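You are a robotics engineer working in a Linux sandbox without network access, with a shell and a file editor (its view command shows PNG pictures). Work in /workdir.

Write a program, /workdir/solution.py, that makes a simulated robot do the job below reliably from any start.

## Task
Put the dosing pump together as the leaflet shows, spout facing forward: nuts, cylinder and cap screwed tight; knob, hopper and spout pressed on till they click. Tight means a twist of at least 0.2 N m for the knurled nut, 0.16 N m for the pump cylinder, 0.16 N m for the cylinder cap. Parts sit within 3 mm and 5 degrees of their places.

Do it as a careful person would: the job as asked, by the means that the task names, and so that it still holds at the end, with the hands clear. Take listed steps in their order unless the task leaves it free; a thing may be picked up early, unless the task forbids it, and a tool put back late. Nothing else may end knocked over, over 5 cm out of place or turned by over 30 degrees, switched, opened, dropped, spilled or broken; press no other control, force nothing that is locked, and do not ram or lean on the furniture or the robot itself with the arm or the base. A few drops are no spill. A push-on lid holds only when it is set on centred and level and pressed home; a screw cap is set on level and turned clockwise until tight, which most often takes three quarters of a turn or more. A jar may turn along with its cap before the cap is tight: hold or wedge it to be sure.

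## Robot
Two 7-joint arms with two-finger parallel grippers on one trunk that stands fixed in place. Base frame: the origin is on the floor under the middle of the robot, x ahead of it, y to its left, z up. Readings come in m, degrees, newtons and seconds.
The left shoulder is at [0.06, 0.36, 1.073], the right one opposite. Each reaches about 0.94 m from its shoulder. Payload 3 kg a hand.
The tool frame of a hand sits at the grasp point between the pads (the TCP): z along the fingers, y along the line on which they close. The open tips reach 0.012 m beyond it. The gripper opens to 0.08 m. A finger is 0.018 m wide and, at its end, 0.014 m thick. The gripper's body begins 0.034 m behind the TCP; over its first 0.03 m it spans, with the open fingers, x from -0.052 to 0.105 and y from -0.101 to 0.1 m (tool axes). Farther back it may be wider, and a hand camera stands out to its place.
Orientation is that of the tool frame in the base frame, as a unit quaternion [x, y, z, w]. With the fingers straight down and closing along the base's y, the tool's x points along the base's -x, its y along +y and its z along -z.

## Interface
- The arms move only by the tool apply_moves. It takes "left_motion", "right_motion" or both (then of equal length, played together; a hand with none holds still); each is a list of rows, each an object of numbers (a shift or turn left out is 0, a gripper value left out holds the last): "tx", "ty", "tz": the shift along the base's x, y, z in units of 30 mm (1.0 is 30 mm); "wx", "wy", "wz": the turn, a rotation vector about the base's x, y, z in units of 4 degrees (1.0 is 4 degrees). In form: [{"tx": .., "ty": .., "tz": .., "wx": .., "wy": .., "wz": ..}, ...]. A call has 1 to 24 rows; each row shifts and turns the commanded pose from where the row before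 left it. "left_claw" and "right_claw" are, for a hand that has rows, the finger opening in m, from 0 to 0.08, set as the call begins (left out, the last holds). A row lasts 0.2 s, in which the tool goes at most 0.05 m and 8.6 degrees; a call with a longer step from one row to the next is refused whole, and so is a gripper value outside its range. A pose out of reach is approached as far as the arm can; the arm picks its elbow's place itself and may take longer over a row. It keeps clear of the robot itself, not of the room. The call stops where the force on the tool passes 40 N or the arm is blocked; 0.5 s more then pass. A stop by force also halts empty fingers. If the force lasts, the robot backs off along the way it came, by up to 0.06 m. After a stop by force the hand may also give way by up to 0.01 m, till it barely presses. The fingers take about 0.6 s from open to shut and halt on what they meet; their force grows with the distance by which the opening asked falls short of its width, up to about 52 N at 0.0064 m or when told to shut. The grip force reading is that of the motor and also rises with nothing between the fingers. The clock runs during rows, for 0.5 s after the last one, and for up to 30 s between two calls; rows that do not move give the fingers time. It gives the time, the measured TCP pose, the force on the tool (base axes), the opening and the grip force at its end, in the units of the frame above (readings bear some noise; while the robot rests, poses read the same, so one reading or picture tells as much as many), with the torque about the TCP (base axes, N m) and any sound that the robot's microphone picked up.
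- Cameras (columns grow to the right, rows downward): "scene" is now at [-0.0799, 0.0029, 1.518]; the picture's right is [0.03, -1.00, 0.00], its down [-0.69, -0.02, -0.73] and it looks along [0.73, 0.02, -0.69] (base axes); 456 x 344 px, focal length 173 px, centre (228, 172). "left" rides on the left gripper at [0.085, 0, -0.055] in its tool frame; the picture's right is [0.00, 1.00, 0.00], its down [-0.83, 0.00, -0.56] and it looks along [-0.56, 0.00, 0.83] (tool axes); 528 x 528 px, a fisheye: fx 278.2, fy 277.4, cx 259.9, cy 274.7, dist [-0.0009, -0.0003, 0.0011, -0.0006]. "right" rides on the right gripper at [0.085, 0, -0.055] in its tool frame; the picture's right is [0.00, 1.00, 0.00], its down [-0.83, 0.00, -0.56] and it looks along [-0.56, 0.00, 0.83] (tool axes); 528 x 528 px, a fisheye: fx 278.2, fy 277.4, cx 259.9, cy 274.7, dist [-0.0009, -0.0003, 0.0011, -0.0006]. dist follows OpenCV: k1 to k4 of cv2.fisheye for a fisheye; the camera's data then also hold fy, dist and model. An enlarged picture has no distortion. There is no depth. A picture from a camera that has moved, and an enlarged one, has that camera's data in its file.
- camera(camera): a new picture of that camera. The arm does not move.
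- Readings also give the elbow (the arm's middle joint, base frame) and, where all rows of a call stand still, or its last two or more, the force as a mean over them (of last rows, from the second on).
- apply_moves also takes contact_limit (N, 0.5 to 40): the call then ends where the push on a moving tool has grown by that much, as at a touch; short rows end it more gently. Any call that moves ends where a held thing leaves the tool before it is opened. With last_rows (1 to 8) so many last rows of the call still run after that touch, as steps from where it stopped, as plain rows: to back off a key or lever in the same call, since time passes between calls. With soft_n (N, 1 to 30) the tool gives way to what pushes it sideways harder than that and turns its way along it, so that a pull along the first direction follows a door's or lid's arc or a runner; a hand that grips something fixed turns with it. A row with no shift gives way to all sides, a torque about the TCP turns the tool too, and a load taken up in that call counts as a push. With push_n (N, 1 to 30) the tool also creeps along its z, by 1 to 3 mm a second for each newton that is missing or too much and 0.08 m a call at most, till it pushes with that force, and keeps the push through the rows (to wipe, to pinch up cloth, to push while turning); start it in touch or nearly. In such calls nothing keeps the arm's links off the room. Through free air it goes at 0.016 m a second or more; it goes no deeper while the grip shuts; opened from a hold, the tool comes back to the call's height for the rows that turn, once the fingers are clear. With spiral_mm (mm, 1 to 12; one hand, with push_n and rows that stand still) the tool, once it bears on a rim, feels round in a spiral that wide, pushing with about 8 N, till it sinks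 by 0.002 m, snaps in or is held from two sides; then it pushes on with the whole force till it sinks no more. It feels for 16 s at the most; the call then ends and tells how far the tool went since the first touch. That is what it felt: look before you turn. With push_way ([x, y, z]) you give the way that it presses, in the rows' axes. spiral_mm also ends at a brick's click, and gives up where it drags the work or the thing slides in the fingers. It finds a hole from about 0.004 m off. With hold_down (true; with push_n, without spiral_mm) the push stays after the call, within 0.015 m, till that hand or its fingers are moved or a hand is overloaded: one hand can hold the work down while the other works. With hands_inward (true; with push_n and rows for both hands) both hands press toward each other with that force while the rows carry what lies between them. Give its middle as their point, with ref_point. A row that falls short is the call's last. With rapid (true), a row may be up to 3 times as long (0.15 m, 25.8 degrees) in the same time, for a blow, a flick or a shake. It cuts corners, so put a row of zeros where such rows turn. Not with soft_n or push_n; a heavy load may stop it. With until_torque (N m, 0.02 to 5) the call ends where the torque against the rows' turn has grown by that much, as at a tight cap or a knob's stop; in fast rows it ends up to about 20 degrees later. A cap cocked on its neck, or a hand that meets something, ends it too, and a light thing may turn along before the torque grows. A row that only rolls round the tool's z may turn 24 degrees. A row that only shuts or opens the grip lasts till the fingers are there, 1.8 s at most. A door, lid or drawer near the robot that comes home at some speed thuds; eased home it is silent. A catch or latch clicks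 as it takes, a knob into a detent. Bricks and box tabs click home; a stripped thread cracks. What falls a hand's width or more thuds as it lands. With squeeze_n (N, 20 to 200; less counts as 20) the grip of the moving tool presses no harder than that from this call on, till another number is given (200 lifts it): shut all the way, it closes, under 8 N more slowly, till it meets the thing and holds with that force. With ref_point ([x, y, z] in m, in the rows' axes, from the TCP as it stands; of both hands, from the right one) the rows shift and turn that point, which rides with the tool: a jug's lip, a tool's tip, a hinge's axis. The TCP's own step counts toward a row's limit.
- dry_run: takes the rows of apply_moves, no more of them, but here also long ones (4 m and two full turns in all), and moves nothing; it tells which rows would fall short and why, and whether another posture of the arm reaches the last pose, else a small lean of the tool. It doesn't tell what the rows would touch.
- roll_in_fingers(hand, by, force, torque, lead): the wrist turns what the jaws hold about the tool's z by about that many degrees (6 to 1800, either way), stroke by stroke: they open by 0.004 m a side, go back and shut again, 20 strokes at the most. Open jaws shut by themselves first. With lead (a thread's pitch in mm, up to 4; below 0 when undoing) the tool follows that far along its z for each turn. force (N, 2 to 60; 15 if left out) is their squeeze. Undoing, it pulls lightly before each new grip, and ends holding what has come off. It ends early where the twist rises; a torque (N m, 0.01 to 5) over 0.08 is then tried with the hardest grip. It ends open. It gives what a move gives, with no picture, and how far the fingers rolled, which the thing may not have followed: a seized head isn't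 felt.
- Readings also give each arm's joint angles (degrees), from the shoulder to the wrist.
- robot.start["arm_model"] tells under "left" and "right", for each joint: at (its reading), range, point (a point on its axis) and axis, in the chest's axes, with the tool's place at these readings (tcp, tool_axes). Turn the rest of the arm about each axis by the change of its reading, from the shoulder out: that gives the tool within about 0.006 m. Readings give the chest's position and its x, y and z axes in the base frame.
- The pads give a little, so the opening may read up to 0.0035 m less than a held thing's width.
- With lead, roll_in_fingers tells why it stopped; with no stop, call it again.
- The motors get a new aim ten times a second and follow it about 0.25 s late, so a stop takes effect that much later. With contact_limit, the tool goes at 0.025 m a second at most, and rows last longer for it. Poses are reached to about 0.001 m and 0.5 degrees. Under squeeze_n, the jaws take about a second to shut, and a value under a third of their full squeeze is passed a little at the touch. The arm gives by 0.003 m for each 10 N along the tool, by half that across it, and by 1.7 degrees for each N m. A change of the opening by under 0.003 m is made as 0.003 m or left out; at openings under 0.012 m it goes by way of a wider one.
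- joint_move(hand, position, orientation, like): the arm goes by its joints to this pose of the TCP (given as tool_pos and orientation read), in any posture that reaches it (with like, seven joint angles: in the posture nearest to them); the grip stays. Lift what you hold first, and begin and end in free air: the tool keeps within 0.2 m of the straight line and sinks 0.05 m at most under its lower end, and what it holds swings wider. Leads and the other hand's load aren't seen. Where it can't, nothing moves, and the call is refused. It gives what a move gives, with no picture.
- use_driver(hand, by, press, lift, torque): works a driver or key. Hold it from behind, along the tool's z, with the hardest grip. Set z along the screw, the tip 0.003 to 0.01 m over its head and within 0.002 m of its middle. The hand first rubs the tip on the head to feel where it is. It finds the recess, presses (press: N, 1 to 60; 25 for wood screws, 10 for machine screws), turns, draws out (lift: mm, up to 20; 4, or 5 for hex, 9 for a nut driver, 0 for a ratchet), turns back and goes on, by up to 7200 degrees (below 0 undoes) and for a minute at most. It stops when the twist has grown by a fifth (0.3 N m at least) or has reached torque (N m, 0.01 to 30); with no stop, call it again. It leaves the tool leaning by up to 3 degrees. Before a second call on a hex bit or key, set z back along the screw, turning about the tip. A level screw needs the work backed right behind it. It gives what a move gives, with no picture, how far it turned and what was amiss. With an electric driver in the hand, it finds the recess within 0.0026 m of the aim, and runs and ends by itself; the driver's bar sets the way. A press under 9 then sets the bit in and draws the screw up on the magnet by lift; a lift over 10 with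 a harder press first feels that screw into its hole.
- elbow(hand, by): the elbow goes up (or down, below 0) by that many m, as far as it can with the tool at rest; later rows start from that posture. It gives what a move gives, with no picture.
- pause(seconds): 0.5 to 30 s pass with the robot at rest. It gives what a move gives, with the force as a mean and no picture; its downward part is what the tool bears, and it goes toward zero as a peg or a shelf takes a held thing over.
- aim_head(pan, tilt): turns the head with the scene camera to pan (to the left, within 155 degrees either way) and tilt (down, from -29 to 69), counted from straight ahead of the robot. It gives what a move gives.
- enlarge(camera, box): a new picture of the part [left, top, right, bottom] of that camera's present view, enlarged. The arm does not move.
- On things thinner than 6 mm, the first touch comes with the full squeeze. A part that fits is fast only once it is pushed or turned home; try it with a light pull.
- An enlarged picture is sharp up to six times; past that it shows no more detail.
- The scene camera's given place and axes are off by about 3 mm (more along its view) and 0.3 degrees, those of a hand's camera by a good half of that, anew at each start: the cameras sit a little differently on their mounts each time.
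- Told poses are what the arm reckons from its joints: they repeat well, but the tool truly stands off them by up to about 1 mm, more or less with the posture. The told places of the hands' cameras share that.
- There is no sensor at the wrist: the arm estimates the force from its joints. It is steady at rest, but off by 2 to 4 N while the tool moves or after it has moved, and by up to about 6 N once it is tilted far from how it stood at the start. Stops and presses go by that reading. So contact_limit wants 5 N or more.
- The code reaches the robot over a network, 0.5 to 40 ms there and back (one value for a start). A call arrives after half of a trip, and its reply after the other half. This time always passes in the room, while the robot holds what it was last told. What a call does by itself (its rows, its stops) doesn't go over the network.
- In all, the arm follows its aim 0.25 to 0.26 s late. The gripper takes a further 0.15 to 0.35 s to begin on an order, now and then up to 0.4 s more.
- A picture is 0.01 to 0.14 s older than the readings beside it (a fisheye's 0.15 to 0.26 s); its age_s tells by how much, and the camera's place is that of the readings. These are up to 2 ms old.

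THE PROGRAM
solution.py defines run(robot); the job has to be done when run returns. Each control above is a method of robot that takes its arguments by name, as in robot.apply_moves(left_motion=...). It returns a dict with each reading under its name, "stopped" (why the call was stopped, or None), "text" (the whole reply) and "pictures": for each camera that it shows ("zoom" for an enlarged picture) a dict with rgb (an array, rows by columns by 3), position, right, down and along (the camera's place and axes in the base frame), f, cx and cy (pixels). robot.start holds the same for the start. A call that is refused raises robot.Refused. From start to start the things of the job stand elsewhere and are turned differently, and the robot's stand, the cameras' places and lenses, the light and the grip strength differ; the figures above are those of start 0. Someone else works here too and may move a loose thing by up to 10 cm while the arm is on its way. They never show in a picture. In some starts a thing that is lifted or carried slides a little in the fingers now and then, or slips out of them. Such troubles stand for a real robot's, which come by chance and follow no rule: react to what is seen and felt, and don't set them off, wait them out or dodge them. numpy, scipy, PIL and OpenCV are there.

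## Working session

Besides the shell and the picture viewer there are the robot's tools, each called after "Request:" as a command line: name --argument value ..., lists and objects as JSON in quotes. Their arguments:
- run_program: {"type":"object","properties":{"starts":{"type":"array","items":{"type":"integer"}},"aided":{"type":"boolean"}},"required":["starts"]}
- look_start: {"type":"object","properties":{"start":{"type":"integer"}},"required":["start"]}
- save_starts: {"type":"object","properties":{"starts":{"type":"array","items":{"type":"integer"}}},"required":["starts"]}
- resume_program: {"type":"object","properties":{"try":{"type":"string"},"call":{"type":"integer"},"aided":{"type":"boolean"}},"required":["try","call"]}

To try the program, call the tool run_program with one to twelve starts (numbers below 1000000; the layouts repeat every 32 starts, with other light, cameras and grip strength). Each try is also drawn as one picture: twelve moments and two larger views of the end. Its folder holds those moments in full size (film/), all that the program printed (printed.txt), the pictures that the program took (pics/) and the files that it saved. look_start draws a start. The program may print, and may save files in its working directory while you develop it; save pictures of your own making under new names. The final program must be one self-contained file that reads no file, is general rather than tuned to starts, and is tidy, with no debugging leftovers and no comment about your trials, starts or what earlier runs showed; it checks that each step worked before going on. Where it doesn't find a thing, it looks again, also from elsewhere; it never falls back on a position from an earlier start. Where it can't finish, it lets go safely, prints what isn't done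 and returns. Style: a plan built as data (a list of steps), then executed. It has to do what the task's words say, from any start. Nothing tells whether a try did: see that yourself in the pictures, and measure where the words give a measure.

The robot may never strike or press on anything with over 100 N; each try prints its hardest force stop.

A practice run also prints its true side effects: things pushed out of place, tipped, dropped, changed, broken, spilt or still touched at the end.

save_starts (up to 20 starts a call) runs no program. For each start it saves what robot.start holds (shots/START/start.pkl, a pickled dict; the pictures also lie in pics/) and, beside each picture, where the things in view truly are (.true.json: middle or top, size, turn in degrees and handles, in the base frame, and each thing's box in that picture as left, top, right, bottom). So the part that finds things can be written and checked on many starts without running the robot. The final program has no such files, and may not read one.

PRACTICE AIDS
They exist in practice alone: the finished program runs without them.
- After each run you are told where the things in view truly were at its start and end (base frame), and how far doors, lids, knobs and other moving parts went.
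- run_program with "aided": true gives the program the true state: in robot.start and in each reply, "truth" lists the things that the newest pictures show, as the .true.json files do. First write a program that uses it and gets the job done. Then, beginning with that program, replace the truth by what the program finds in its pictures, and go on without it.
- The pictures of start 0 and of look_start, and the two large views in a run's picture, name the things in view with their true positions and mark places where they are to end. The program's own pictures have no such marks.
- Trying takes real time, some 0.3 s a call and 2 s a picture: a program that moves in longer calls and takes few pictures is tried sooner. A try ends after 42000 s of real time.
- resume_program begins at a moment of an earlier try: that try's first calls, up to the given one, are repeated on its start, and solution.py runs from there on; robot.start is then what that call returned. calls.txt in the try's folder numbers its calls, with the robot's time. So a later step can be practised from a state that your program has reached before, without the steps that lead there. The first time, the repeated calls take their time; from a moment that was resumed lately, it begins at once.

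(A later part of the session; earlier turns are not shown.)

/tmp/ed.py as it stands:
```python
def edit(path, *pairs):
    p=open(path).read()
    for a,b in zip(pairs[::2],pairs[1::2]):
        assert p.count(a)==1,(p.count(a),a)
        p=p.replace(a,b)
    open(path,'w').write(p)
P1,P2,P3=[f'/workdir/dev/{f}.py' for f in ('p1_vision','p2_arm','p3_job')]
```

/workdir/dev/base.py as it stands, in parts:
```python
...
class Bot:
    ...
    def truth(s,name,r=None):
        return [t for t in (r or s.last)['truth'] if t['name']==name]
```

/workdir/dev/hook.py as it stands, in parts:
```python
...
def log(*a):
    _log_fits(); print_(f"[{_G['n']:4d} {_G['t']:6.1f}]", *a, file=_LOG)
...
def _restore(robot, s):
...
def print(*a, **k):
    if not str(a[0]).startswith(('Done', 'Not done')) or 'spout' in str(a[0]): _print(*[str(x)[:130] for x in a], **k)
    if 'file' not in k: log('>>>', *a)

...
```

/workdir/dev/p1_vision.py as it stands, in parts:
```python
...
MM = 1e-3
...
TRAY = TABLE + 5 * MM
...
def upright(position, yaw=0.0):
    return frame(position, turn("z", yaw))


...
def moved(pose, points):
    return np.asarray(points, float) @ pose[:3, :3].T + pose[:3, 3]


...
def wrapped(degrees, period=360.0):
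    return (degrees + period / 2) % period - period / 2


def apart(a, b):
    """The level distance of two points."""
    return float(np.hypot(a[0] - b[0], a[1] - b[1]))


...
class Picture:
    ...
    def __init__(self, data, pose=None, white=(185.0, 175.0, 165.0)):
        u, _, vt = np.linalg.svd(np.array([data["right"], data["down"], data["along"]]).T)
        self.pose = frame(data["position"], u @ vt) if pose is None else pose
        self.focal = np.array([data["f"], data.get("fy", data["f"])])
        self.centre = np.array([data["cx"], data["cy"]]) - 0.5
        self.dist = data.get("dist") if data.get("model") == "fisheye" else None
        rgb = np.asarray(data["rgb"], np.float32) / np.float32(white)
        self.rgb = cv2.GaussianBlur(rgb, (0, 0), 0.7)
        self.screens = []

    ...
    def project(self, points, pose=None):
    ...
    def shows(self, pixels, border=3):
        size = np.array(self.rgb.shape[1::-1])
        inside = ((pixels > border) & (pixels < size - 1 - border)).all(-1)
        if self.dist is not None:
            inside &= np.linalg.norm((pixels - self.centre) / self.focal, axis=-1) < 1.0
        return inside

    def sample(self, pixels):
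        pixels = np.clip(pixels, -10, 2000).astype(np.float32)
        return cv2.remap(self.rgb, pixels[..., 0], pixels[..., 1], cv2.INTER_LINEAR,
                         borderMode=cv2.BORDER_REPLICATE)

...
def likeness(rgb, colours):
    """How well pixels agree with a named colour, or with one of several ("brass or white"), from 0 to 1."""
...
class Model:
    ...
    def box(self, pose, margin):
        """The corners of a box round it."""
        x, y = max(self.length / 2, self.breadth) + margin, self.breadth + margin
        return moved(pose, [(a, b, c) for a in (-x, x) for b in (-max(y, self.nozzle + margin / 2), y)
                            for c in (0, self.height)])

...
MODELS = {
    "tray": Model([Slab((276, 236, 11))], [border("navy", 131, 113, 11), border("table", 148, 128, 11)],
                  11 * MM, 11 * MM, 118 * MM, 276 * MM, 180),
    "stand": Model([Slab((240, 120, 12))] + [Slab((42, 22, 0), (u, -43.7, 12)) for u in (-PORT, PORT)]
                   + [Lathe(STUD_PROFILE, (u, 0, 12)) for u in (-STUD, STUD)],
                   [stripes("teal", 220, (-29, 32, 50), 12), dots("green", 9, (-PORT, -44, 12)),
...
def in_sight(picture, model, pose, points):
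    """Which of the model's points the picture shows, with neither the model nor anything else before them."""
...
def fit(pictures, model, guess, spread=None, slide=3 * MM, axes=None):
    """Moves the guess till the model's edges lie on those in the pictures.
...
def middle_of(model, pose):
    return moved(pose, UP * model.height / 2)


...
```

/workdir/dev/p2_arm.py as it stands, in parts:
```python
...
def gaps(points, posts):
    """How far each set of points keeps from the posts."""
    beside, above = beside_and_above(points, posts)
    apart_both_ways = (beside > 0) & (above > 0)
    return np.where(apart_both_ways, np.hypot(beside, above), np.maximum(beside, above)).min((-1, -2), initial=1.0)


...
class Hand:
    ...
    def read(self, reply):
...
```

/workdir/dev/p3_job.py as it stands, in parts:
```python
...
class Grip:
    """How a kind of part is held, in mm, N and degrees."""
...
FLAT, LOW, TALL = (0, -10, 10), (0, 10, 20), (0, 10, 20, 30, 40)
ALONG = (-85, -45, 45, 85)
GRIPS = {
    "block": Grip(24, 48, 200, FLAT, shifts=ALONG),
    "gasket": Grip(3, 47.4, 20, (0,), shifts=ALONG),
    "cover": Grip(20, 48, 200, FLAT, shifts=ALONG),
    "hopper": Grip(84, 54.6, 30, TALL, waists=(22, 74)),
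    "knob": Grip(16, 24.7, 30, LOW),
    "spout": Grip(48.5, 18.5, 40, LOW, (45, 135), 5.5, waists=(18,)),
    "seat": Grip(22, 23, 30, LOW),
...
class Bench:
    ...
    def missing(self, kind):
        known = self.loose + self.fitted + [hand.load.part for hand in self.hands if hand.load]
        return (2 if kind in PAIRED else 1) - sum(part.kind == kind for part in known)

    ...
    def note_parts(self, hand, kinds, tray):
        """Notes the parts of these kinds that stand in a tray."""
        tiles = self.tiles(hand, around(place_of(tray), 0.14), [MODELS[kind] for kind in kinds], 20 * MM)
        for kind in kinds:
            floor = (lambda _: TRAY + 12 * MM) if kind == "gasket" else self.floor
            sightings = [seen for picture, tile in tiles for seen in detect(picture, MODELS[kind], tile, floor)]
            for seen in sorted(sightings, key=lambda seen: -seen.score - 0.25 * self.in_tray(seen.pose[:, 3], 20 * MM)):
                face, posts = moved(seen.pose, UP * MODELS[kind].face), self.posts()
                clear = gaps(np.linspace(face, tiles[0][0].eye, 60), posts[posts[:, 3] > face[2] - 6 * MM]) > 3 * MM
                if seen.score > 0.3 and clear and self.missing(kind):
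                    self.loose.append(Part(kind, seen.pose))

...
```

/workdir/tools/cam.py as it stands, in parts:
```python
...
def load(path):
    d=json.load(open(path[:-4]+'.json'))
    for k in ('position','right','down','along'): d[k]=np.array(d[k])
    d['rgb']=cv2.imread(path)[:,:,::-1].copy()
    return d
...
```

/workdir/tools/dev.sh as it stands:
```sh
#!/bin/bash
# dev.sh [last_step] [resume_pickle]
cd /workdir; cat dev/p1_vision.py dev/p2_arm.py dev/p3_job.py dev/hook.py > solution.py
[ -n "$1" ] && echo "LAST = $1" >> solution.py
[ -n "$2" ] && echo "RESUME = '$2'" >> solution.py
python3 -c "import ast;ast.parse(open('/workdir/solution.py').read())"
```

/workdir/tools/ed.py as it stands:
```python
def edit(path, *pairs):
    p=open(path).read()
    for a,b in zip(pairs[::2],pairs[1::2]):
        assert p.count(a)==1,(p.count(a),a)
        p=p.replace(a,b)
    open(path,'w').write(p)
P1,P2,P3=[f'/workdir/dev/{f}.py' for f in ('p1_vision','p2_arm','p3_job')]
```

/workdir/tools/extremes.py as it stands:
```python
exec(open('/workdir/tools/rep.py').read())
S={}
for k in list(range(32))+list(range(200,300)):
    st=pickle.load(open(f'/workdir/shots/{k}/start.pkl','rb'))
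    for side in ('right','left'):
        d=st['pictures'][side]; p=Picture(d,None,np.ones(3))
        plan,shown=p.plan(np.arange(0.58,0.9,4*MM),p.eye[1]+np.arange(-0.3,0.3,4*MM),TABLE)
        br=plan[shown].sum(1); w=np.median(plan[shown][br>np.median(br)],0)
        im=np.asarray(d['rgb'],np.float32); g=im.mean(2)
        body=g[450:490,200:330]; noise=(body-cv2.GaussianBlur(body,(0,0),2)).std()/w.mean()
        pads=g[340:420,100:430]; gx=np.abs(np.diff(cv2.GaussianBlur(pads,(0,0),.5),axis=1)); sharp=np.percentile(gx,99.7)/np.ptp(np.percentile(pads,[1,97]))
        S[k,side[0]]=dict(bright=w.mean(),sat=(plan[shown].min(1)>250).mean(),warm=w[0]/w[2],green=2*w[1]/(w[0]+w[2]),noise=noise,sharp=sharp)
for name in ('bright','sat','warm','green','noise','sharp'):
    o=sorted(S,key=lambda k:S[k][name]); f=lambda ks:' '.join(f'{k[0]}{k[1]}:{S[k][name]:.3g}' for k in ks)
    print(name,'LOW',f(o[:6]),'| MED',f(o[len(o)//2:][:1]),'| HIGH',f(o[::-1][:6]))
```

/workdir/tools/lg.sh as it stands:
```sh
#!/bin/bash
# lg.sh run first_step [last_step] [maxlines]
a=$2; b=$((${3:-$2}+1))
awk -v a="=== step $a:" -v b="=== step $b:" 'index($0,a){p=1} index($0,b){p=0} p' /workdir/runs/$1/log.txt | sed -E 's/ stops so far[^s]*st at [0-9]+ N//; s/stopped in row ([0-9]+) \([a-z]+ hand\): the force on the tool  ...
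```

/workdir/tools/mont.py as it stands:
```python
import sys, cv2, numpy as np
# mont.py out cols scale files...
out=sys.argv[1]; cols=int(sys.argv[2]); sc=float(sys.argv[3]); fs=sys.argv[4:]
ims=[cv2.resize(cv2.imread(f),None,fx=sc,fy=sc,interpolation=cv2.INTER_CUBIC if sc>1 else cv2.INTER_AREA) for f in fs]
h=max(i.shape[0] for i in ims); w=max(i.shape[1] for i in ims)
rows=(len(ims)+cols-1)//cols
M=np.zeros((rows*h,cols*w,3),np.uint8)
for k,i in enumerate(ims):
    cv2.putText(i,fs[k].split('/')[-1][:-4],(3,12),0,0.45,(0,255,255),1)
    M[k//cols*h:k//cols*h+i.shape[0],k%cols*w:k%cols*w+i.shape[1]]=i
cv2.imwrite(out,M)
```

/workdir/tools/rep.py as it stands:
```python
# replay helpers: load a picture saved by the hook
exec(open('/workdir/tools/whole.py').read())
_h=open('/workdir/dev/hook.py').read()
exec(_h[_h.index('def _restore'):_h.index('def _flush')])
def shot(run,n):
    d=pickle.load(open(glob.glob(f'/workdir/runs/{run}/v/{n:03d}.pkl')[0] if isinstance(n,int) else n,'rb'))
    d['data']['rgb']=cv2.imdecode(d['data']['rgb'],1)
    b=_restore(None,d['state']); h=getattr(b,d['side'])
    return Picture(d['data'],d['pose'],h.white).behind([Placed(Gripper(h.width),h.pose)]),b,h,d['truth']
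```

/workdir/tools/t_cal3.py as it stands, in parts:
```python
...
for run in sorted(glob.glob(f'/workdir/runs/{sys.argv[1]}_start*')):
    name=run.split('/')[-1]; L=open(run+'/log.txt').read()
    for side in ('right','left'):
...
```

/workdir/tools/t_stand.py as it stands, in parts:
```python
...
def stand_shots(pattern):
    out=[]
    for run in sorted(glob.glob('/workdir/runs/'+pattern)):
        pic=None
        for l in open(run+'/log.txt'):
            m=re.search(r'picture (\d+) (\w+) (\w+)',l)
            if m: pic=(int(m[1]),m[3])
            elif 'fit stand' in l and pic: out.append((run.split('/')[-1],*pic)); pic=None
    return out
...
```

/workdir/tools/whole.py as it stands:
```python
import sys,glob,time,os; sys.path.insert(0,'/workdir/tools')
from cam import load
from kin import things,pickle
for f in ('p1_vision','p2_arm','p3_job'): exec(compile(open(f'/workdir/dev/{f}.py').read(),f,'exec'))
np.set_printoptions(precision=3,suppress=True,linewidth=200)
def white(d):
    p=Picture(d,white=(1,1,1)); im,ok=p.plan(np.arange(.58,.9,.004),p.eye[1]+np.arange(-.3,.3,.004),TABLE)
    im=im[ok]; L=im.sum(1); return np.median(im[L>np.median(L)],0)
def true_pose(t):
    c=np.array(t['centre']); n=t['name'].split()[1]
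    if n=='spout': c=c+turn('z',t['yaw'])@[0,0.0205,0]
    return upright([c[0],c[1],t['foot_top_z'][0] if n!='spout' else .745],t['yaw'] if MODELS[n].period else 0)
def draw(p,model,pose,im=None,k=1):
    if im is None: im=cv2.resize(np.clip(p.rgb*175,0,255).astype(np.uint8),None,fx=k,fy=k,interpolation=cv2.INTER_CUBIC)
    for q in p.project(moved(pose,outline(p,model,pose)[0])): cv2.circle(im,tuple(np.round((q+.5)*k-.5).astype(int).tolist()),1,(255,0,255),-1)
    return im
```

```bash
cd /workdir; W=190 tools/lg.sh 063_start243 0 1 200 | grep -v "^[0-9]* [LR] " | head -40; python3 tools/mont.py /tmp/m.png 3 0.9 runs/063_start243/v/014.jpg runs/063_start243/v/015.jpg runs/063_start243/v/013.jpg; sed -n 395,457p dev/p1_vision.py
```

```text
0 === step 0: finding the parts   cpu 1 wall 0
p4 8 fit None sup 0.76 col 1.00 m 37 at [0.6,-2.7,-1.7] yaw 0.0 tilt 0.1 shift [2.8,-2.7,-5.0] 
p5 9 fit tray sup 0.79 col 0.87 m 324 at [747.0,-219.4,740.0] yaw 168.6 tilt 0.0 shift [2.0,-1.0,-0.0] 
p9 14 fit hopper sup 0.39 col 0.99 m 52 at [828.0,-312.6,745.0] yaw -0.0 tilt 0.0 shift [0.1,-0.2,-0.0] | err [-1.0,1.4] z -0.0 yaw 0.0
14 fit knob sup 0.80 col 0.59 m 81 at [778.6,-225.7,745.0] yaw -0.0 tilt 0.0 shift [0.6,-0.3,0.0] | err [-0.4,0.3] z 0.0 yaw 0.0
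14 fit spout sup 0.58 col 1.00 m 54 at [760.0,-293.6,745.0] yaw -3.1 tilt 0.0 shift [0.0,-0.0,0.0] | err [1.9,-0.1] z 1.0 yaw 7.9 tilt 1
14 fit seat sup 0.60 col 1.00 m 71 at [729.1,-138.5,745.0] yaw 0.0 tilt 0.0 shift [0.1,-0.1,0.0] | err [-0.9,0.5] z 0.0 yaw 0.0
14 fit piston sup 0.64 col 1.00 m 87 at [842.5,-238.5,745.0] yaw 0.0 tilt 0.0 shift [-0.5,-0.1,0.0] | err [-1.5,0.5] z 0.0 yaw 0.0
14 fit cylinder sup 0.45 col 1.00 m 94 at [857.3,-164.4,745.0] yaw -0.0 tilt 0.0 shift [1.4,-1.0,-0.0] | err [-1.7,0.6] z -0.0 yaw 0.0
14 fit cap sup 0.48 col 1.00 m 62 at [793.7,-151.5,745.0] yaw -0.0 tilt 0.0 shift [0.7,-0.1,0.0] | err [-0.3,0.5] z 0.0 yaw 0.0
14 fit nut sup 0.48 col 0.83 m 30 at [841.0,-238.3,745.0] yaw -0.0 tilt 0.0 shift [0.0,0.1,0.0] | err [141.0,49.7] z 0.0 yaw 0.0
14 fit ball sup 0.37 col 1.00 m 11 at [664.6,-127.0,745.0] yaw 0.0 tilt 0.0 shift [-0.4,-0.6,-0.0] | err [-0.4,-1.0] z -0.0 yaw 0.0
p13 22 fit None sup 0.83 col 1.00 m 38 at [-0.6,-0.1,1.6] yaw -0.1 tilt 0.1 shift [5.0,-0.1,-6.6] 
p14 23 fit tray sup 0.84 col 0.75 m 376 at [681.8,403.0,740.3] yaw 178.0 tilt 0.0 shift [-0.7,-2.1,0.3] 
p15 25 fit block sup 0.39 col 0.95 m 84 at [672.4,324.6,744.9] yaw 177.8 tilt 0.0 shift [-1.9,-0.9,-0.1] | err [-12.6,-160.4] z -0.1 yaw -0.2
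25 fit gasket sup 0.80 col 1.00 m 324 at [681.7,402.7,757.0] yaw 177.9 tilt 0.0 shift [-0.1,-0.3,-0.0] | err [-0.3,-1.3] z -0.0 yaw -0.1
p16 26 fit stand sup 0.69 col 0.98 m 407 at [731.6,86.4,739.5] yaw 139.9 tilt 0.0 shift [-0.9,1.4,-0.5] | err [-0.4,-0.6] z -0.5 yaw -0.1
26 >>> Done: finding the parts
26 === step 1: bringing the stand within reach   cpu 20 wall 120
p17 28 fit stray cover x1 m [133,78] sup 0.42 col 0.73 mid [674.0,323.0,779.0] tilt 11 | err [-5.0,-0.0,24.0] tilt 0 cpu 6.7
p19 32 fit stray cover x2 m [35,7,-1] sup 0.32 col 0.45 mid [675.0,324.0,775.0] tilt 1 | err [-4.0,1.0,20.0] tilt 0 cpu 9.5
p20 34 fit stray cover x1 m [4,0] sup 0.27 col 0.17 mid [748.0,127.0,762.0] tilt 12 | err [69.0,-196.0,7.0] tilt 0 cpu 5.7
p21 36 fit stray cover x1 m [160,93] sup 0.47 col 1.00 mid [666.0,320.0,776.0] tilt 8 | err [-13.0,-3.0,21.0] tilt 0 cpu 7.0
p23 40 fit stray cover x2 m [27,8,-2] sup 0.31 col 0.43 mid [674.0,324.0,775.0] tilt 1 | err [-5.0,1.0,20.0] tilt 0 cpu 11.2
p24 42 fit stray cover x1 m [30,24] sup 0.42 col 0.16 mid [682.0,487.0,775.0] tilt 2 | err [3.0,164.0,20.0] tilt 0 cpu 5.8
p25 44 fit stray cover x1 m [27,27] sup 0.38 col 0.17 mid [680.0,488.0,779.0] tilt 5 | err [1.0,165.0,24.0] tilt 0 cpu 6.8
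p26 46 fit stray cover x1 m [19,8] sup 0.36 col 0.23 mid [983.0,58.0,743.0] tilt 29 | err [304.0,-265.0,-12.0] tilt 0 cpu 8.9
p27 48 fit stray cover x1 m [-20,-21] sup 0.18 col 0.16 mid [838.0,39.0,762.0] tilt 2 | err [159.0,-284.0,7.0] tilt 0 cpu 6.4
p28 51 fit stray cover x1 m [-23,-24] sup 0.09 col 0.23 mid [898.0,-285.0,750.0] tilt 8 | err [219.0,-608.0,-5.0] tilt 0 cpu 6.1
p29 53 fit stray cover x1 m [-4,-6] sup 0.23 col 0.14 mid [798.0,-316.0,772.0] tilt 2 | err [119.0,-639.0,17.0] tilt 0 cpu 5.3
p30 55 fit stray cover x1 m [-3,-5] sup 0.17 col 0.03 mid [800.0,-298.0,758.0] tilt 8 | err [121.0,-621.0,3.0] tilt 0 cpu 6.3
p31 57 fit stray cover x1 m [0,-9] sup 0.00 mid [0.0,0.0,10.0] tilt 0 | err [-679.0,-323.0,-745.0] tilt 0 cpu 5.0
p32 60 fit stray cover x1 m [68,3] sup 0.40 col 0.43 mid [678.0,333.0,778.0] tilt 6 | err [-1.0,10.0,23.0] tilt 0 cpu 6.0
p34 64 fit stray cover x2 m [-10,-18,-19] sup 0.21 col 0.21 mid [657.0,310.0,785.0] tilt 1 | err [-22.0,-13.0,30.0] tilt 0 cpu 8.0
p35 66 fit stray cover x1 m [131,-14] sup 0.43 col 0.69 mid [689.0,326.0,778.0] tilt 14 | err [10.0,3.0,23.0] tilt 0 cpu 5.3
p37 70 fit stray cover x2 m [10,-15,-22] sup 0.28 col 0.35 mid [678.0,330.0,776.0] tilt 9 | err [-1.0,7.0,21.0] tilt 0 cpu 10.4
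p38 72 fit stray cover x1 m [97,-11] sup 0.42 col 0.73 mid [675.0,328.0,775.0] tilt 14 | err [-4.0,5.0,20.0] tilt 0 cpu 5.8
p40 76 fit stray cover x2 m [7,0,-10] sup 0.27 col 0.23 mid [681.0,331.0,791.0] tilt 33 | err [2.0,8.0,36.0] tilt 0 cpu 11.0
p41 78 fit stray cover x1 m [19,14] sup 0.35 col 0.13 mid [686.0,481.0,768.0] tilt 25 | err [7.0,158.0,13.0] tilt 0 cpu 7.4
p42 80 fit stray cover x1 m [16,7] sup 0.35 col 0.17 mid [688.0,494.0,777.0] tilt 12 | err [9.0,171.0,22.0] tilt 0 cpu 7.4


def plate(height, rims, paint, period):
    holes = [Rim(diameter, (x, 0, height)) for x, diameter in rims + [(-STUD, 9.2), (STUD, 9.2)]]
    return Model([Slab((216, 48, height))] + holes, paint, height * MM, height * MM, 24 * MM, 216 * MM, period)


def turned(coat, profile, paint, face, *marks, nozzle=0):
    radius, height = np.max(profile, 0) * MM
    return Model([Lathe(profile), *marks], paint, face * MM, height, radius, 0.0,
                 360 if nozzle else 0, coat, nozzle * MM)


STUD_PROFILE = [(0, 0), (4, 0), (4, 66), (3, 67), (0, 67)]
POCKETS = [(-PORT, 24.6), (0, 11.6), (PORT, 24.6)]
MODELS = {
    "tray": Model([Slab((276, 236, 11))], [border("navy", 131, 113, 11), border("table", 148, 128, 11)],
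                  11 * MM, 11 * MM, 118 * MM, 276 * MM, 180),
    "stand": Model([Slab((240, 120, 12))] + [Slab((42, 22, 0), (u, -43.7, 12)) for u in (-PORT, PORT)]
                   + [Lathe(STUD_PROFILE, (u, 0, 12)) for u in (-STUD, STUD)],
                   [stripes("teal", 220, (-29, 32, 50), 12), dots("green", 9, (-PORT, -44, 12)),
                    dots("orange", 9, (PORT, -44, 12))], 12 * MM, 79 * MM, 60 * MM, 240 * MM, 360),
    "block": plate(30, POCKETS, [stripes("white", 200, (-18, 18), 30)], 180),
    "gasket": plate(3, POCKETS, [stripes("scarlet", 200, (-18, 18), 3)], 180),
    "cover": plate(20, [(-PORT, 36), (-PORT, 18.2), (-PORT, 16.4), (0, 24.4), (PORT, 32), (PORT, 14.2), (PORT, 12.4)],
                   [stripes("grey", 200, (-21, 21), 20), dots("green", 14, (-PORT, 0, 20)),
                    dots("orange", 12, (PORT, 0, 20))], 360),
    "ball": Model([Ball(8)], [dots("grey", 3, (0, 0, 16)), dots("navy or teal or table", 11.5, (0, 0, 6))],
                  11 * MM, 16 * MM, 8 * MM),
    "seat": turned("blue", [(0, 0), (10.5, 0), (11.9, 4), (11.8, 23.8), (9.7, 24), (8.5, 22.8), (8.5, 6), (0, 6)],
                   [dots("blue", 10.5, (0, 0, 24))], 24, Rim(24, (0, 0, 6.2))),
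    "nut": turned("brass", [(0, 8), (4.3, 8), (4.3, 1.2), (5.5, 0), (8.9, 0), (9, 5), (12.3, 5), (13.7, 6.5),
                            (13.7, 16.5), (12.3, 18), (4.3, 18), (4.3, 9), (0, 9)],
                  [dots("brass or white", 9, (0, 0, 18))], 18),
    "cylinder": turned("grey or slate", [(0, 0), (11.8, 0), (11.8, 10), (17, 10), (16.8, 75.8), (14.4, 76),
                                         (12.9, 74.5), (12.9, 14), (0, 14)],
                       [dots("black", 6, (0, 0, 76)), dots("grey", 15.5, (0, 0, 76))], 76,
                       *[Rim(34.2, (0, 0, z)) for z in range(25, 60, 8)]),
    "piston": turned("grey or slate", [(0, 0), (11.5, 0), (12.5, 1), (12.5, 16), (5, 16), (4.8, 91.8), (3.5, 92),
                                       (3.5, 99), (2.5, 100), (0, 100)],
                     [dots("white", 9, (0, 0, 16))], 16, Rim(25.2, (0, 0, 7.2)), Rim(25.2, (0, 0, 8.9))),
    "cap": turned("black or slate", [(0, 13), (5.6, 13), (5.6, 11.3), (7.5, 9), (17.3, 9), (17.3, 1.8), (19, 0),
                                     (20.8, 0), (20.7, 15.9), (5.6, 16), (5.6, 13.5), (0, 13.5)],
                  [dots("black or slate", 13, (0, 0, 16)), dots("black", 2.5, (0, 0, 16))], 16,
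                  Rim(41.8, (0, 0, 8.9)), Rim(34.4, (0, 0, 8.9))),
    "knob": turned("red", [(0, 9), (3.8, 9), (3.8, 1.1), (4.8, 0), (13, 0), (13, 18), (9, 22), (0, 22)],
                   [dots("red", 6, (0, 0, 22)), dots("red", 13.2, (0, 0, 13))], 20, Rim(26.2, (0, 0, 8.6))),
    "hopper": turned("green", [(0, 0), (8, 0), (8, 10), (11, 10), (11, 34), (28, 60), (28, 92), (26, 92),
                               (26, 61), (0, 35)],
                     [dots("green", 18, (0, 0, 92))], 92),
    "spout": turned("orange", [(0, 0), (5, 0), (6, 1), (6, 10), (10, 10), (10, 42), (8, 44), (0, 44)],
                    [dots("orange", 5, (0, 0, 44)), dots("orange", 1, (0, 0, 44))], 43,
                    Lathe([(3.2, 10), (3.2, 39)], (0, 0, 34.4), turn("x", 90)),
                    Lathe([(0, 17), (3.2, 17), (3.2, 26)], (0, -46, 0)), nozzle=50),
}
# The ends of the pins that a nut, the cap and the knob go over; their origin is the tip.
PINS = {
    "stud": Placed(Lathe([(0, 0), (4, 0), (4, 11), (3, 12), (0, 12)]), frame(-12 * MM * UP)),
    "rod": Placed(Lathe([(0, 0), (4.8, 0), (4.8, 19.8), (3.5, 20), (3.5, 27), (2.5, 28), (0, 28)]),
                  frame(-28 * MM * UP)),
}
```

View /tmp/m.png

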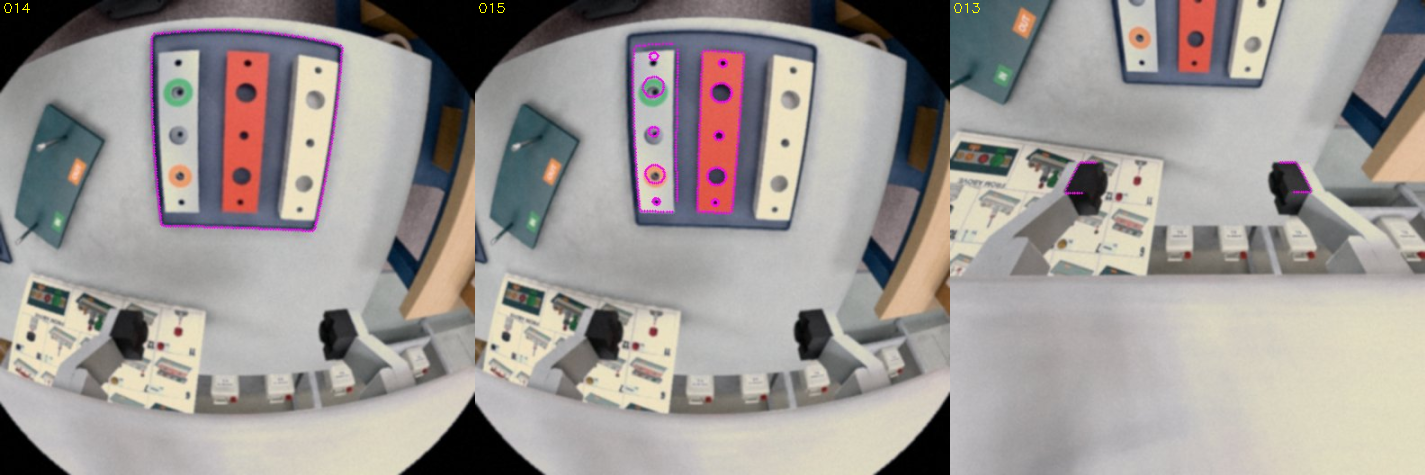

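```bash
cd /workdir; cat > tools/t_survey.py <<'EOF'
# replay note_parts on the survey pictures of dev runs: t_survey.py glob...
exec(open('/workdir/tools/rep.py').read())
import re,sys
seen_starts=set()
for run in [r for g in sys.argv[1:] for r in sorted(glob.glob(f'/workdir/runs/{g}*'))]:
    name=run.split('/')[-1]
    if not os.path.exists(run+'/s01.pkl') or name[4:] in seen_starts: continue
    L=open(run+'/log.txt').read()
    if 'step 0' not in L[:200]: continue
    seen_starts.add(name[4:]); L=L[:L.index('=== step 1')]
    pics=re.findall(r'picture (\d+) (\w+) (\w+)',L)
    right=[int(n) for n,s,k in pics if s=='right' and k=='closeup'][-4:]
    c=max(i for i,(n,s,k) in enumerate(pics) if s=='left' and k=='closeup'); left=int(pics[c+2][0])
    b=_restore(None,pickle.load(open(run+'/s01.pkl','rb'))); b.loose=[]; b.stand=None; truth={}
    out=[]
    for hand,ns,plates in ((b.right,right,False),(b.left,[left],True)):
        shots=[shot(name,n) for n in ns]; it=iter(s[0] for s in shots)
        for s in shots:
            for t in s[3] or []: truth[t['name'],tuple(t['centre'])]=t
        hand.view=hand.closeup=lambda *a: next(it)
        b.note_parts(hand,[k for k in GRIPS if bool(MODELS[k].length)==plates],b.trays[hand.side])
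    for p in b.loose:
        c=moved(p.pose,(0,-0.0205 if p.kind=='spout' else 0,0))
        e=min([apart(t['centre'],c) for t in truth.values() if p.kind in t['name'].split()[1:]],default=0)
        if e>4*MM: out.append(f'{p.kind} off {e/MM:.0f}')
    out+=[f'{k} missing' for k in GRIPS if b.missing(k)]
    print(name,out,flush=True)
EOF
python3 - <<'EOF'
exec(open('tools/ed.py').read())
edit(P1,'''        rgb = np.asarray(data["rgb"], np.float32) / np.float32(white)
''','''        raw = np.asarray(data["rgb"], np.float32)
        rgb = raw / np.float32(white)
        rgb += np.clip((raw - 235) / 15, 0, 1) * (rgb.max(-1, keepdims=True) - rgb)  # a clipped channel gives no tint
''')
edit(P3,'''    "block": Grip(24, 48, 200, FLAT, shifts=ALONG),
    "gasket": Grip(3, 47.4, 20, (0,), shifts=ALONG),
    "cover": Grip(20, 48, 200, FLAT, shifts=ALONG),
''','''    "cover": Grip(20, 48, 200, FLAT, shifts=ALONG),
    "gasket": Grip(3, 47.4, 20, (0,), shifts=ALONG),
    "block": Grip(24, 48, 200, FLAT, shifts=ALONG),
''','''                if seen.score > 0.3 and clear and self.missing(kind):
''','''                vacant = gaps(middle_of(MODELS[kind], seen.pose)[None], posts) > 0
                if seen.score > 0.3 and clear and vacant and self.missing(kind):
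''')
EOF
(timeout 570 python3 tools/t_survey.py 063 > /tmp/sv1.txt 2>&1 &  timeout 570 python3 tools/t_survey.py 056 047 045 > /tmp/sv2.txt 2>&1; wait); cat /tmp/sv1.txt /tmp/sv2.txt | tr '\n' ';'
```

```text
063_start224 [];063_start226 [];063_start239 ['knob missing'];063_start243 ['ball missing'];063_start260 [];063_start261 [];063_start278 [];063_start279 [];063_start291 [];063_start295 [];063_start298 [];063_start81 [];056_start101 [];056_start104 [];056_start110 [];056_start80 [];056_start81 [];056_start82 [];056_start83 ['cover missing'];056_start84 [];056_start85 [];056_start86 [];056_start87 [];056_start95 [];047_start52 [];047_start53 [];047_start54 [];047_start55 [];047_start56 [];047_start57 [];047_start58 [];047_start59 [];045_start44 [];045_start45 [];045_start46 [];045_start47 ['knob missing', 'seat missing', 'nut missing'];045_start48 [];045_start49 [];045_start50 [];045_start51 ['ball missing'];
```

```bash
cd /workdir; W=170 tools/lg.sh 063_start226 9 9 200 | sed -n '/cl: 9/,$p' | grep -v "until_torque\|claw: 0.037 " | head -50
```

```text
189 R r2 dt1.1 cl: 9 [733.2,32.7,834.1] y21 l0 q7 12 F [0.8,-1.4,-0.9] T0.11 w25.9
190 R r1 dt1.1 claw: 0.0359 [733.1,32.9,833.2] y21 l-0 q7 12 F [0.2,-2.1,-1.6] T0.05 w35.8
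191 R r4 dt1.3  [733.1,32.9,868.8] y21 l-0 q7 12 F [-0.2,-1.5,-1.3] T-0.03 w35.8
p69 194 fit stand sup 0.78 col 0.99 m 178 at [658.8,-22.2,740.2] yaw -143.3 tilt 0.0 shift [0.1,-0.6,0.2] | err [0.8,-0.2] z 0.2 yaw -0.3
194 R r1 dt1.1  [733.8,33.4,849.5] y20 l-0 q7 13 F [-0.5,-0.7,-1.3] T0.04 w35.8
195 R r3 dt1.1  [733.3,33.0,824.6] y20 l-0 q7 13 F [-0.4,-0.7,-0.6] T0.00 w35.8
207 R roll_ r0 dt8.3 by: 140,force: 40,torque: 0.5,lead: 1.25 [733.1,33.4,823.3] y-50 l-0 q7 78 F [1.9,-1.4,-2.1] T-0.10 w41.9 fingers rolled: 140.0 strokes: 2
209 R roll_ r0 dt8.3 by: 140,force: 40,torque: 0.5,lead: 1.25 [733.0,33.6,823.0] y-52 l0 q7 80 F [0.2,-0.1,-1.9] T-0.02 w41.0 fingers rolled: 140.0 strokes: 2
211 R roll_ r0 dt8.3 by: 140,force: 40,torque: 0.5,lead: 1.25 [733.2,33.3,822.6] y-52 l-0 q7 80 F [1.0,0.2,-3.5] T0.11 w41.0 fingers rolled: 140.0 strokes: 2
213 R roll_ r0 dt8.4 by: 140,force: 40,torque: 0.4,lead: 1.25 [732.9,33.5,822.1] y-52 l0 q7 80 F [2.1,-0.6,-0.5] T0.04 w41.0 fingers rolled: 140.0 strokes: 2
215 R roll_ r0 dt8.3 by: 140,force: 40,torque: 0.35,lead: 1.25 [733.0,33.4,821.6] y-52 l0 q7 80 F [-0.1,-1.1,-0.5] T0.14 w41.0 fingers rolled: 140.0 strokes: 2
217 R roll_ r0 dt8.0 by: 140,force: 40,torque: 0.35,lead: 1.25 [732.7,33.6,821.2] y-52 l-0 q7 80 F [2.1,-0.6,-1.3] T0.00 w41.0 fingers rolled: 140.0 strokes: 2
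218 >>> Setback in setting the nut in on the IN side,screwing it tight: the nut didnt come tight
219 R r1 dt1.1 claw: 0.0491 [732.5,33.3,860.8] y-52 l-0 q7 80 F [1.1,-0.3,-1.6] T0.02 w49.0
220 R r3 dt2.1 cl: 20 [732.5,33.3,890.5] y-52 l-0 q7 80 F [2.2,-0.2,-1.4] T-0.26 w49.0
221 R r8 dt2.3 claw: 0.08 [733.2,33.2,848.9] y-5 l0 q7 36 F [0.0,0.0,-1.2] T-0.15 w80.0
p70 222 fit stand sup 0.80 col 1.00 m 156 at [658.4,-21.7,739.7] yaw -143.6 tilt 0.0 shift [-0.4,0.5,-0.3] | err [0.4,0.3] z -0.3 yaw -0.6
p71 223 fit stand sup 0.79 col 1.00 m 155 at [658.5,-22.1,739.8] yaw -143.5 tilt 0.0 shift [0.2,-0.3,-0.2] | err [0.5,-0.1] z -0.2 yaw -0.5
p72 225 fit nut sup 0.92 col 1.00 m 101 at [733.0,33.1,807.2] yaw 36.5 tilt 0.1 shift [-0.3,-0.1,-3.8] | err [0.1,-0.9] z 0.2 yaw 0.0
p73 227 fit stand sup 0.80 col 1.00 m 155 at [657.7,-22.3,739.4] yaw -143.3 tilt 0.0 shift [-0.9,-0.2,-0.6] | err [-0.3,-0.3] z -0.6 yaw -0.3
227 R r1 dt1.2  [732.2,32.8,848.9] y-5 l0 q7 36 F [0.4,-1.1,-0.3] T0.02 w37.1
228 R r3 dt1.1  [731.9,32.9,823.8] y-5 l0 q7 36 F [1.0,-1.3,1.2] T0.07 w37.1
232 R roll_ r0 dt18.1 by: 140,force: 40,torque: 0.5,lead: 1.25 [732.8,33.2,824.3] y-47 l-0 q7 74 F [-0.5,0.7,-0.2] T0.01 w41.9 fingers rolled: 140.0 strokes: 3
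234 R roll_ r0 dt12.8 by: 140,force: 40,torque: 0.5,lead: 1.25 [732.6,33.7,823.6] y81 l-0 q7 -45 F [1.3,-0.5,-1.1] T0.10 w41.0 fingers rolled: 2.0 strokes: 2 stopped: the
p74 236 fit stand sup 0.80 col 1.00 m 168 at [657.9,-21.4,740.2] yaw -143.5 tilt 0.0 shift [0.2,0.9,0.2] | err [-0.1,0.6] z 0.2 yaw -0.5
p75 237 fit nut sup 0.90 col 1.00 m 98 at [732.5,33.7,807.6] yaw 36.5 tilt 0.1 shift [-0.1,-0.2,-3.4] | err [0.5,-0.3] z 0.6 yaw 0.0
237 >>> Done: setting the nut in on the IN side,screwing it tight
```

```bash
cd /workdir; W=170 tools/lg.sh 063_start226 9 9 200 | grep "until_torque" | cut -c1-200 | head -12; cat > /tmp/a.py <<'EOF'
exec(open('/workdir/tools/rep.py').read())
for run in ('063_start239','063_start243','056_start83','045_start47','045_start51'):
    b=_restore(None,pickle.load(open(f'/workdir/runs/{run}/s01.pkl','rb')))
    print(run,[k for k in GRIPS if b.missing(k)],[np.round(h.white) for h in b.hands])
EOF
python3 /tmp/a.py; grep -c . /dev/null; W=150 tools/lg.sh 045_start47 0 0 40 | grep fit; W=150 tools/lg.sh 056_start83 0 1 40 | grep "fit \(cover\|stray\|block\)"
```

```text
197 R r12 dt3.8 sq: 22,until_torque: 0.45,claw: 0.0 [732.6,33.7,823.1] y-54 l-0 q7 82 F [-4.0,-1.0,-2.1] T0.03 w27.2
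199 R r12 dt4.5 sq: 22,until_torque: 0.45,claw: 0.0 [733.1,32.9,823.3] y-54 l-0 q7 82 F [1.2,-1.0,-2.0] T0.09 w27.5
201 R r12 dt4.7 sq: 22,until_torque: 0.45,claw: 0.0 [732.8,33.5,823.4] y-54 l-0 q7 82 F [0.6,-2.3,-2.8] T-0.04 w26.6
203 R r12 dt3.5 sq: 22,until_torque: 0.45,claw: 0.0 [732.8,33.5,822.7] y-54 l-0 q7 83 F [-2.9,-1.6,-1.5] T-0.04 w27.2
205 R r12 dt4.8 sq: 22,until_torque: 0.45,claw: 0.0 [733.0,33.1,823.6] y-9 l-0 q7 39 F [-0.4,-1.1,-2.1] T0.18 w27.2 stopped in row 11 (right hand): the torque grew by the
230 R r12 dt2.2 sq: 22,until_torque: 0.45,claw: 0.0 [732.3,33.6,823.8] y158 l0 q7 -118 F [1.4,0.1,-0.7] T0.15 w26.2 stopped in row 5 (right hand): the torque grew by the 
063_start239 ['knob'] [array([196., 193., 181.], dtype=float32), array([254., 253., 238.], dtype=float32)]
063_start243 ['cover', 'ball'] [array([152., 197., 229.], dtype=float32), array([205., 199., 196.], dtype=float32)]
056_start83 ['cover'] [array([255., 255., 255.], dtype=float32), array([144., 134., 122.], dtype=float32)]
045_start47 ['knob', 'seat', 'nut'] [array([212., 188., 172.], dtype=float32), array([255., 254., 253.], dtype=float32)]
045_start51 ['ball'] [array([166., 164., 160.], dtype=float32), array([158., 151., 142.], dtype=float32)]
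0
p2 3 fit None sup 0.78 col 1.00 m 39 at [720.0,-219.5,1021.3] yaw 179.9 tilt 179.8 shift [-1.1,0.4,2.8] 
p3 4 fit tray sup 0.75 col 0.78 m 306 at [739.1,-290.1,740.1] yaw 176.1 tilt 0.0 shift [4.1,-1.2,0.1] 
p7 9 fit hopper sup 0.63 col 1.00 m 155 at [831.7,-372.0,745.0] yaw 0.0 tilt 0.0 shift [-0.2,-0.3,-0.0] | err [-0.3,1.0] z -0.0 yaw 0.0
9 fit knob sup 0.86 col 0.19 m 30 at [771.3,-291.9,745.0] yaw 0.0 tilt 0.0 shift [1.3,-1.3,-0.0] | err [-0.7,1.1] z -0.0 yaw 0.0
9 fit spout sup 0.67 col 0.70 m 96 at [761.6,-361.9,745.0] yaw -5.3 tilt 0.0 shift [0.0,0.1,0.0] | err [-0.3,0.7] z 1.0 yaw -1.3 tilt 1
9 fit seat sup 0.67 col 0.79 m 81 at [710.7,-211.7,745.0] yaw -0.0 tilt 0.0 shift [0.7,-0.1,-0.0] | err [-0.3,0.3] z -0.0 yaw 0.0
9 fit piston sup 0.62 col 0.88 m 102 at [836.6,-296.3,745.0] yaw 0.0 tilt 0.0 shift [-0.3,-0.7,0.0] | err [-0.4,0.7] z 0.0 yaw 0.0
9 fit cylinder sup 0.59 col 1.00 m 154 at [841.8,-220.7,745.0] yaw 0.0 tilt 0.0 shift [0.8,-0.1,-0.0] | err [-1.2,0.3] z -0.0 yaw 0.0
9 fit cap sup 0.68 col 0.99 m 91 at [776.4,-216.4,745.0] yaw 0.0 tilt 0.0 shift [0.5,-0.7,-0.0] | err [-0.6,0.6] z -0.0 yaw 0.0
9 fit nut sup 0.67 col 1.00 m 86 at [634.6,-358.7,745.0] yaw 0.0 tilt 0.0 shift [-0.3,0.0,-0.0] | err [-0.4,1.3] z -0.0 yaw 0.0
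9 fit ball sup 0.57 col 0.80 m 37 at [645.0,-207.4,745.0] yaw -0.0 tilt 0.0 shift [0.1,0.3,-0.0] | err [0.0,0.6] z -0.0 yaw 0.0
p9 12 fit None sup 0.82 col 1.00 m 40 at [720.8,388.9,1020.8] yaw 179.8 tilt 179.7 shift [1.6,-1.3,-1.0] 
p10 13 fit tray sup 0.82 col 0.71 m 339 at [757.5,357.5,740.1] yaw 176.9 tilt 0.0 shift [2.5,-0.8,0.1] 
p11 15 fit block sup 0.80 col 1.00 m 316 at [761.1,438.3,744.9] yaw 176.8 tilt 0.0 shift [1.1,0.8,-0.1] | err [-0.9,0.3] z -0.1 yaw -0.2
15 fit gasket sup 0.90 col 1.00 m 363 at [756.8,357.4,756.8] yaw 176.9 tilt 0.0 shift [-0.7,-0.1,-0.2] | err [-0.2,0.4] z -0.2 yaw -0.1
15 fit cover sup 0.65 col 1.00 m 343 at [752.4,276.7,744.9] yaw -3.1 tilt 0.0 shift [5.0,-5.8,-0.1] | err [-0.6,0.7] z -0.1 yaw -0.1
p12 16 fit stand sup 0.72 col 0.83 m 422 at [724.2,71.1,739.9] yaw 153.6 tilt 0.0 shift [-0.8,1.1,-0.1] | err [0.2,-0.9] z -0.1 yaw -0.4
p11 15 fit block sup 0.52 col 1.00 m 183 at [683.6,482.9,745.2] yaw 177.8 tilt 0.0 shift [-0.2,0.6,0.2] | err [-1.4,-2.1] z 0.2 yaw -0.2
15 fit cover sup 0.28 col 0.84 m 8 at [569.2,324.4,745.0] yaw 178.3 tilt 0.0 shift [0.4,-2.9,-0.0] | err [-109.8,1.4] z -0.0 yaw -179.7
```

```bash
cd /workdir; cat > /tmp/a.py <<'EOF'
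exec(open('/workdir/tools/rep.py').read())
import re
ims=[]
for run,ns in (('045_start47',range(4,8)),('063_start239',range(6,10)),('063_start226',range(6,10))):
    for n in ns:
        p,b,h,truth=shot(run,n)
        for t in truth:
            kind=t['name'].split()[-1]
            if kind not in ('knob','nut','seat','spout'): continue
            m=MODELS[kind]; pose=upright((t['centre'][0],t['centre'][1]+(0.0205 if kind=='spout' else 0),TRAY),t['yaw'])
            if not p.shows(p.project(m.box(pose,0))).all(): continue
            s=fit([p],m,pose); out=[]
            for c,pts in m.paint:
                pts=pts[in_sight(p,m,s.pose,pts)]
                if len(pts)<3: continue
                rgb=p.sample(p.project(moved(s.pose,pts))[None]); hsv=cv2.cvtColor(rgb,cv2.COLOR_RGB2HSV)[0]
                out.append(f"{c} h{np.median(wrapped(hsv[:,0])):.0f} s{np.median(hsv[:,1]):.2f} v{np.median(hsv[:,2]):.2f} L{likeness(rgb,c).mean():.2f}")
            print(run[4:],n,kind,f'{s.support:.2f} {s.colour:.2f}',*out,sep=' | ')
        if n==ns[1]: cv2.imwrite(f'/tmp/{run}.png',np.clip(p.rgb*230,0,255).astype(np.uint8)[:,:,::-1])
EOF
python3 /tmp/a.py | grep -v "1.00 |"; python3 tools/mont.py /tmp/m.png 3 0.8 /tmp/045_start47.png /tmp/063_start239.png /tmp/063_start226.png; sed -n 355,394p dev/p1_vision.py
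```

```text
start47 | 4 | seat | 0.73 0.01 | blue h-150 s0.26 v0.94 L0.01
start47 | 4 | nut | 0.56 0.00 | brass or white h60 s0.33 v1.00 L0.00
start47 | 4 | knob | 0.80 0.24 | red h22 s0.01 v1.00 L0.00 | red h-7 s0.82 v0.57 L0.97
start47 | 4 | spout | 0.83 0.00 | orange h44 s0.27 v1.00 L0.00 | orange h45 s0.27 v1.00 L0.00
start47 | 5 | seat | 0.67 0.78 | blue h-146 s0.41 v0.98 L0.78
start47 | 5 | seat | 0.63 0.00 | blue h-159 s0.21 v0.99 L0.00
start47 | 5 | nut | 0.75 0.02 | brass or white h60 s0.30 v1.00 L0.02
start47 | 5 | knob | 0.82 0.22 | red h6 s0.00 v1.01 L0.00 | red h-9 s0.82 v0.57 L0.88
start47 | 6 | seat | 0.71 0.02 | blue h-143 s0.29 v1.00 L0.02
start47 | 6 | nut | 0.79 0.27 | brass or white h54 s0.39 v1.00 L0.27
start47 | 6 | knob | 0.86 0.20 | red h6 s0.10 v1.00 L0.00 | red h-9 s0.81 v0.48 L0.80
start47 | 6 | spout | 0.67 0.70 | orange h32 s0.33 v1.00 L0.69 | orange h32 s0.32 v1.00 L0.72
start47 | 7 | seat | 0.81 0.97 | blue h-142 s0.45 v1.00 L0.97
start47 | 7 | seat | 0.72 0.00 | blue h-148 s0.24 v1.00 L0.00
start47 | 7 | knob | 0.86 0.19 | red h32 s0.03 v1.00 L0.00 | red h-10 s0.80 v0.51 L0.76
start239 | 6 | seat | 0.71 0.97 | blue h-139 s0.44 v0.96 L0.97
start239 | 6 | nut | 0.56 0.73 | brass or white h47 s0.52 v1.00 L0.73
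start239 | 6 | knob | 0.79 0.24 | red h-10 s0.16 v1.00 L0.02 | red h-8 s0.79 v0.55 L0.90
start239 | 6 | spout | 0.76 0.88 | orange h30 s0.39 v1.00 L0.88 | orange h30 s0.39 v1.00 L0.88
start239 | 7 | seat | 0.66 0.77 | blue h-143 s0.40 v1.05 L0.77
start239 | 7 | nut | 0.73 0.11 | brass or white h58 s0.48 v1.00 L0.11
start239 | 7 | knob | 0.82 0.19 | red h-18 s0.10 v1.00 L0.00 | red h-10 s0.81 v0.57 L0.77
start239 | 8 | seat | 0.71 0.97 | blue h-139 s0.44 v1.06 L0.97
start239 | 8 | nut | 0.79 0.94 | brass or white h45 s0.54 v1.00 L0.94
start239 | 8 | knob | 0.82 0.21 | red h-8 s0.18 v1.00 L0.05 | red h-10 s0.81 v0.52 L0.70
start239 | 8 | spout | 0.62 0.98 | orange h28 s0.41 v1.00 L0.98 | orange h28 s0.40 v1.00 L0.98
start239 | 9 | knob | 0.80 0.16 | red h-11 s0.15 v1.00 L0.00 | red h-11 s0.79 v0.54 L0.64
start226 | 6 | seat | 0.76 0.90 | blue h-141 s0.42 v1.22 L0.90
start226 | 6 | knob | 0.83 0.79 | red h-5 s0.28 v1.40 L0.99 | red h-9 s0.73 v0.62 L0.72
start226 | 7 | seat | 0.73 0.98 | blue h-140 s0.42 v1.35 L0.98
start226 | 7 | nut | 0.83 0.95 | brass or white h35 s0.34 v1.39 L0.95
start226 | 8 | seat | 0.76 0.95 | blue h-139 s0.42 v1.36 L0.95
start226 | 8 | nut | 0.84 0.95 | brass or white h35 s0.34 v1.40 L0.95
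start226 | 8 | spout | 0.62 0.99 | orange h21 s0.43 v1.38 L0.99 | orange h21 s0.43 v1.38 L0.99
    paint: list          # colours and points that bear them
    face: float          # height of the level face by which it is first found
    height: float
    breadth: float       # how far it reaches from its x axis
    length: float = 0.0  # of a flat part, along its x
    period: float = 0.0  # the turn after which it looks the same; 0 if it is round
    coat: str = ""       # the colour of its side, if it can fall over
    nozzle: float = 0.0  # how far that stands out along its -y

    @property
    def size(self):
        return max(self.height, self.length, 2 * self.breadth)

    @property
    def squat(self):
        return not self.length and self.height < 2.5 * self.breadth

    @cache
    def all_over(self):
        """The same with the colour that it shows in any posture."""
        return replace(self, paint=[(self.coat, self.shapes[0].skin())]) if self.coat else self

    def box(self, pose, margin):
        """The corners of a box round it."""
        x, y = max(self.length / 2, self.breadth) + margin, self.breadth + margin
        return moved(pose, [(a, b, c) for a in (-x, x) for b in (-max(y, self.nozzle + margin / 2), y)
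                            for c in (0, self.height)])

    def edges(self, eye):
        found = [shape.edges(eye) for shape in self.shapes]
        return np.vstack([f[0] for f in found]), np.vstack([f[1] for f in found])

    def contains(self, points):
        inside = np.zeros(points.shape[:-1], bool)
        near = (points[..., 2] > 0) & (points[..., 2] < self.height) & (np.abs(points[..., 1]) < self.breadth)
        near &= np.abs(points[..., 0]) < max(self.length / 2, self.breadth)
        if near.any():
            inside[near] = np.any([shape.contains(points[near]) for shape in self.shapes], 0)
        return inside
```

View /tmp/m.png

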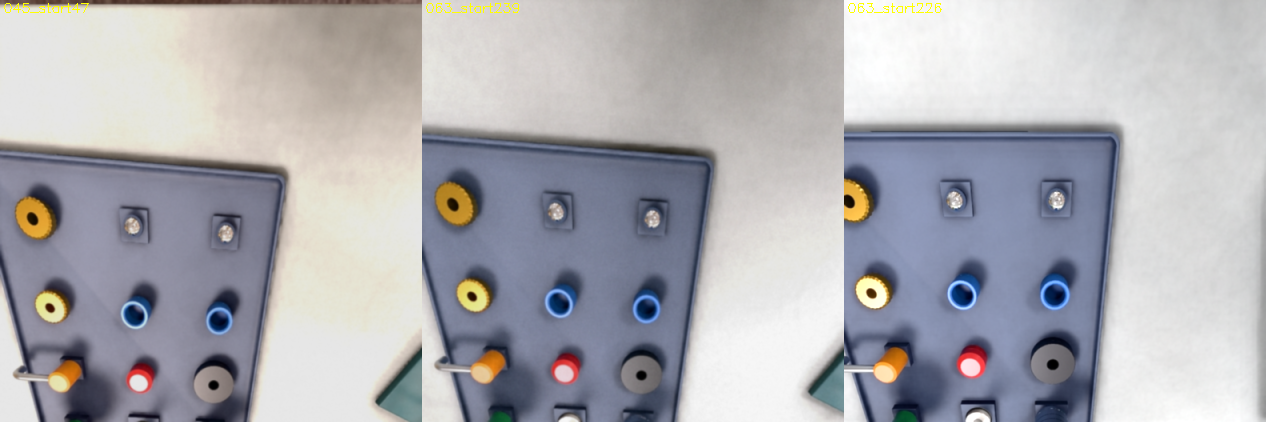

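```bash
cd /workdir; tools/dev.sh
```

```text
(no output)
```

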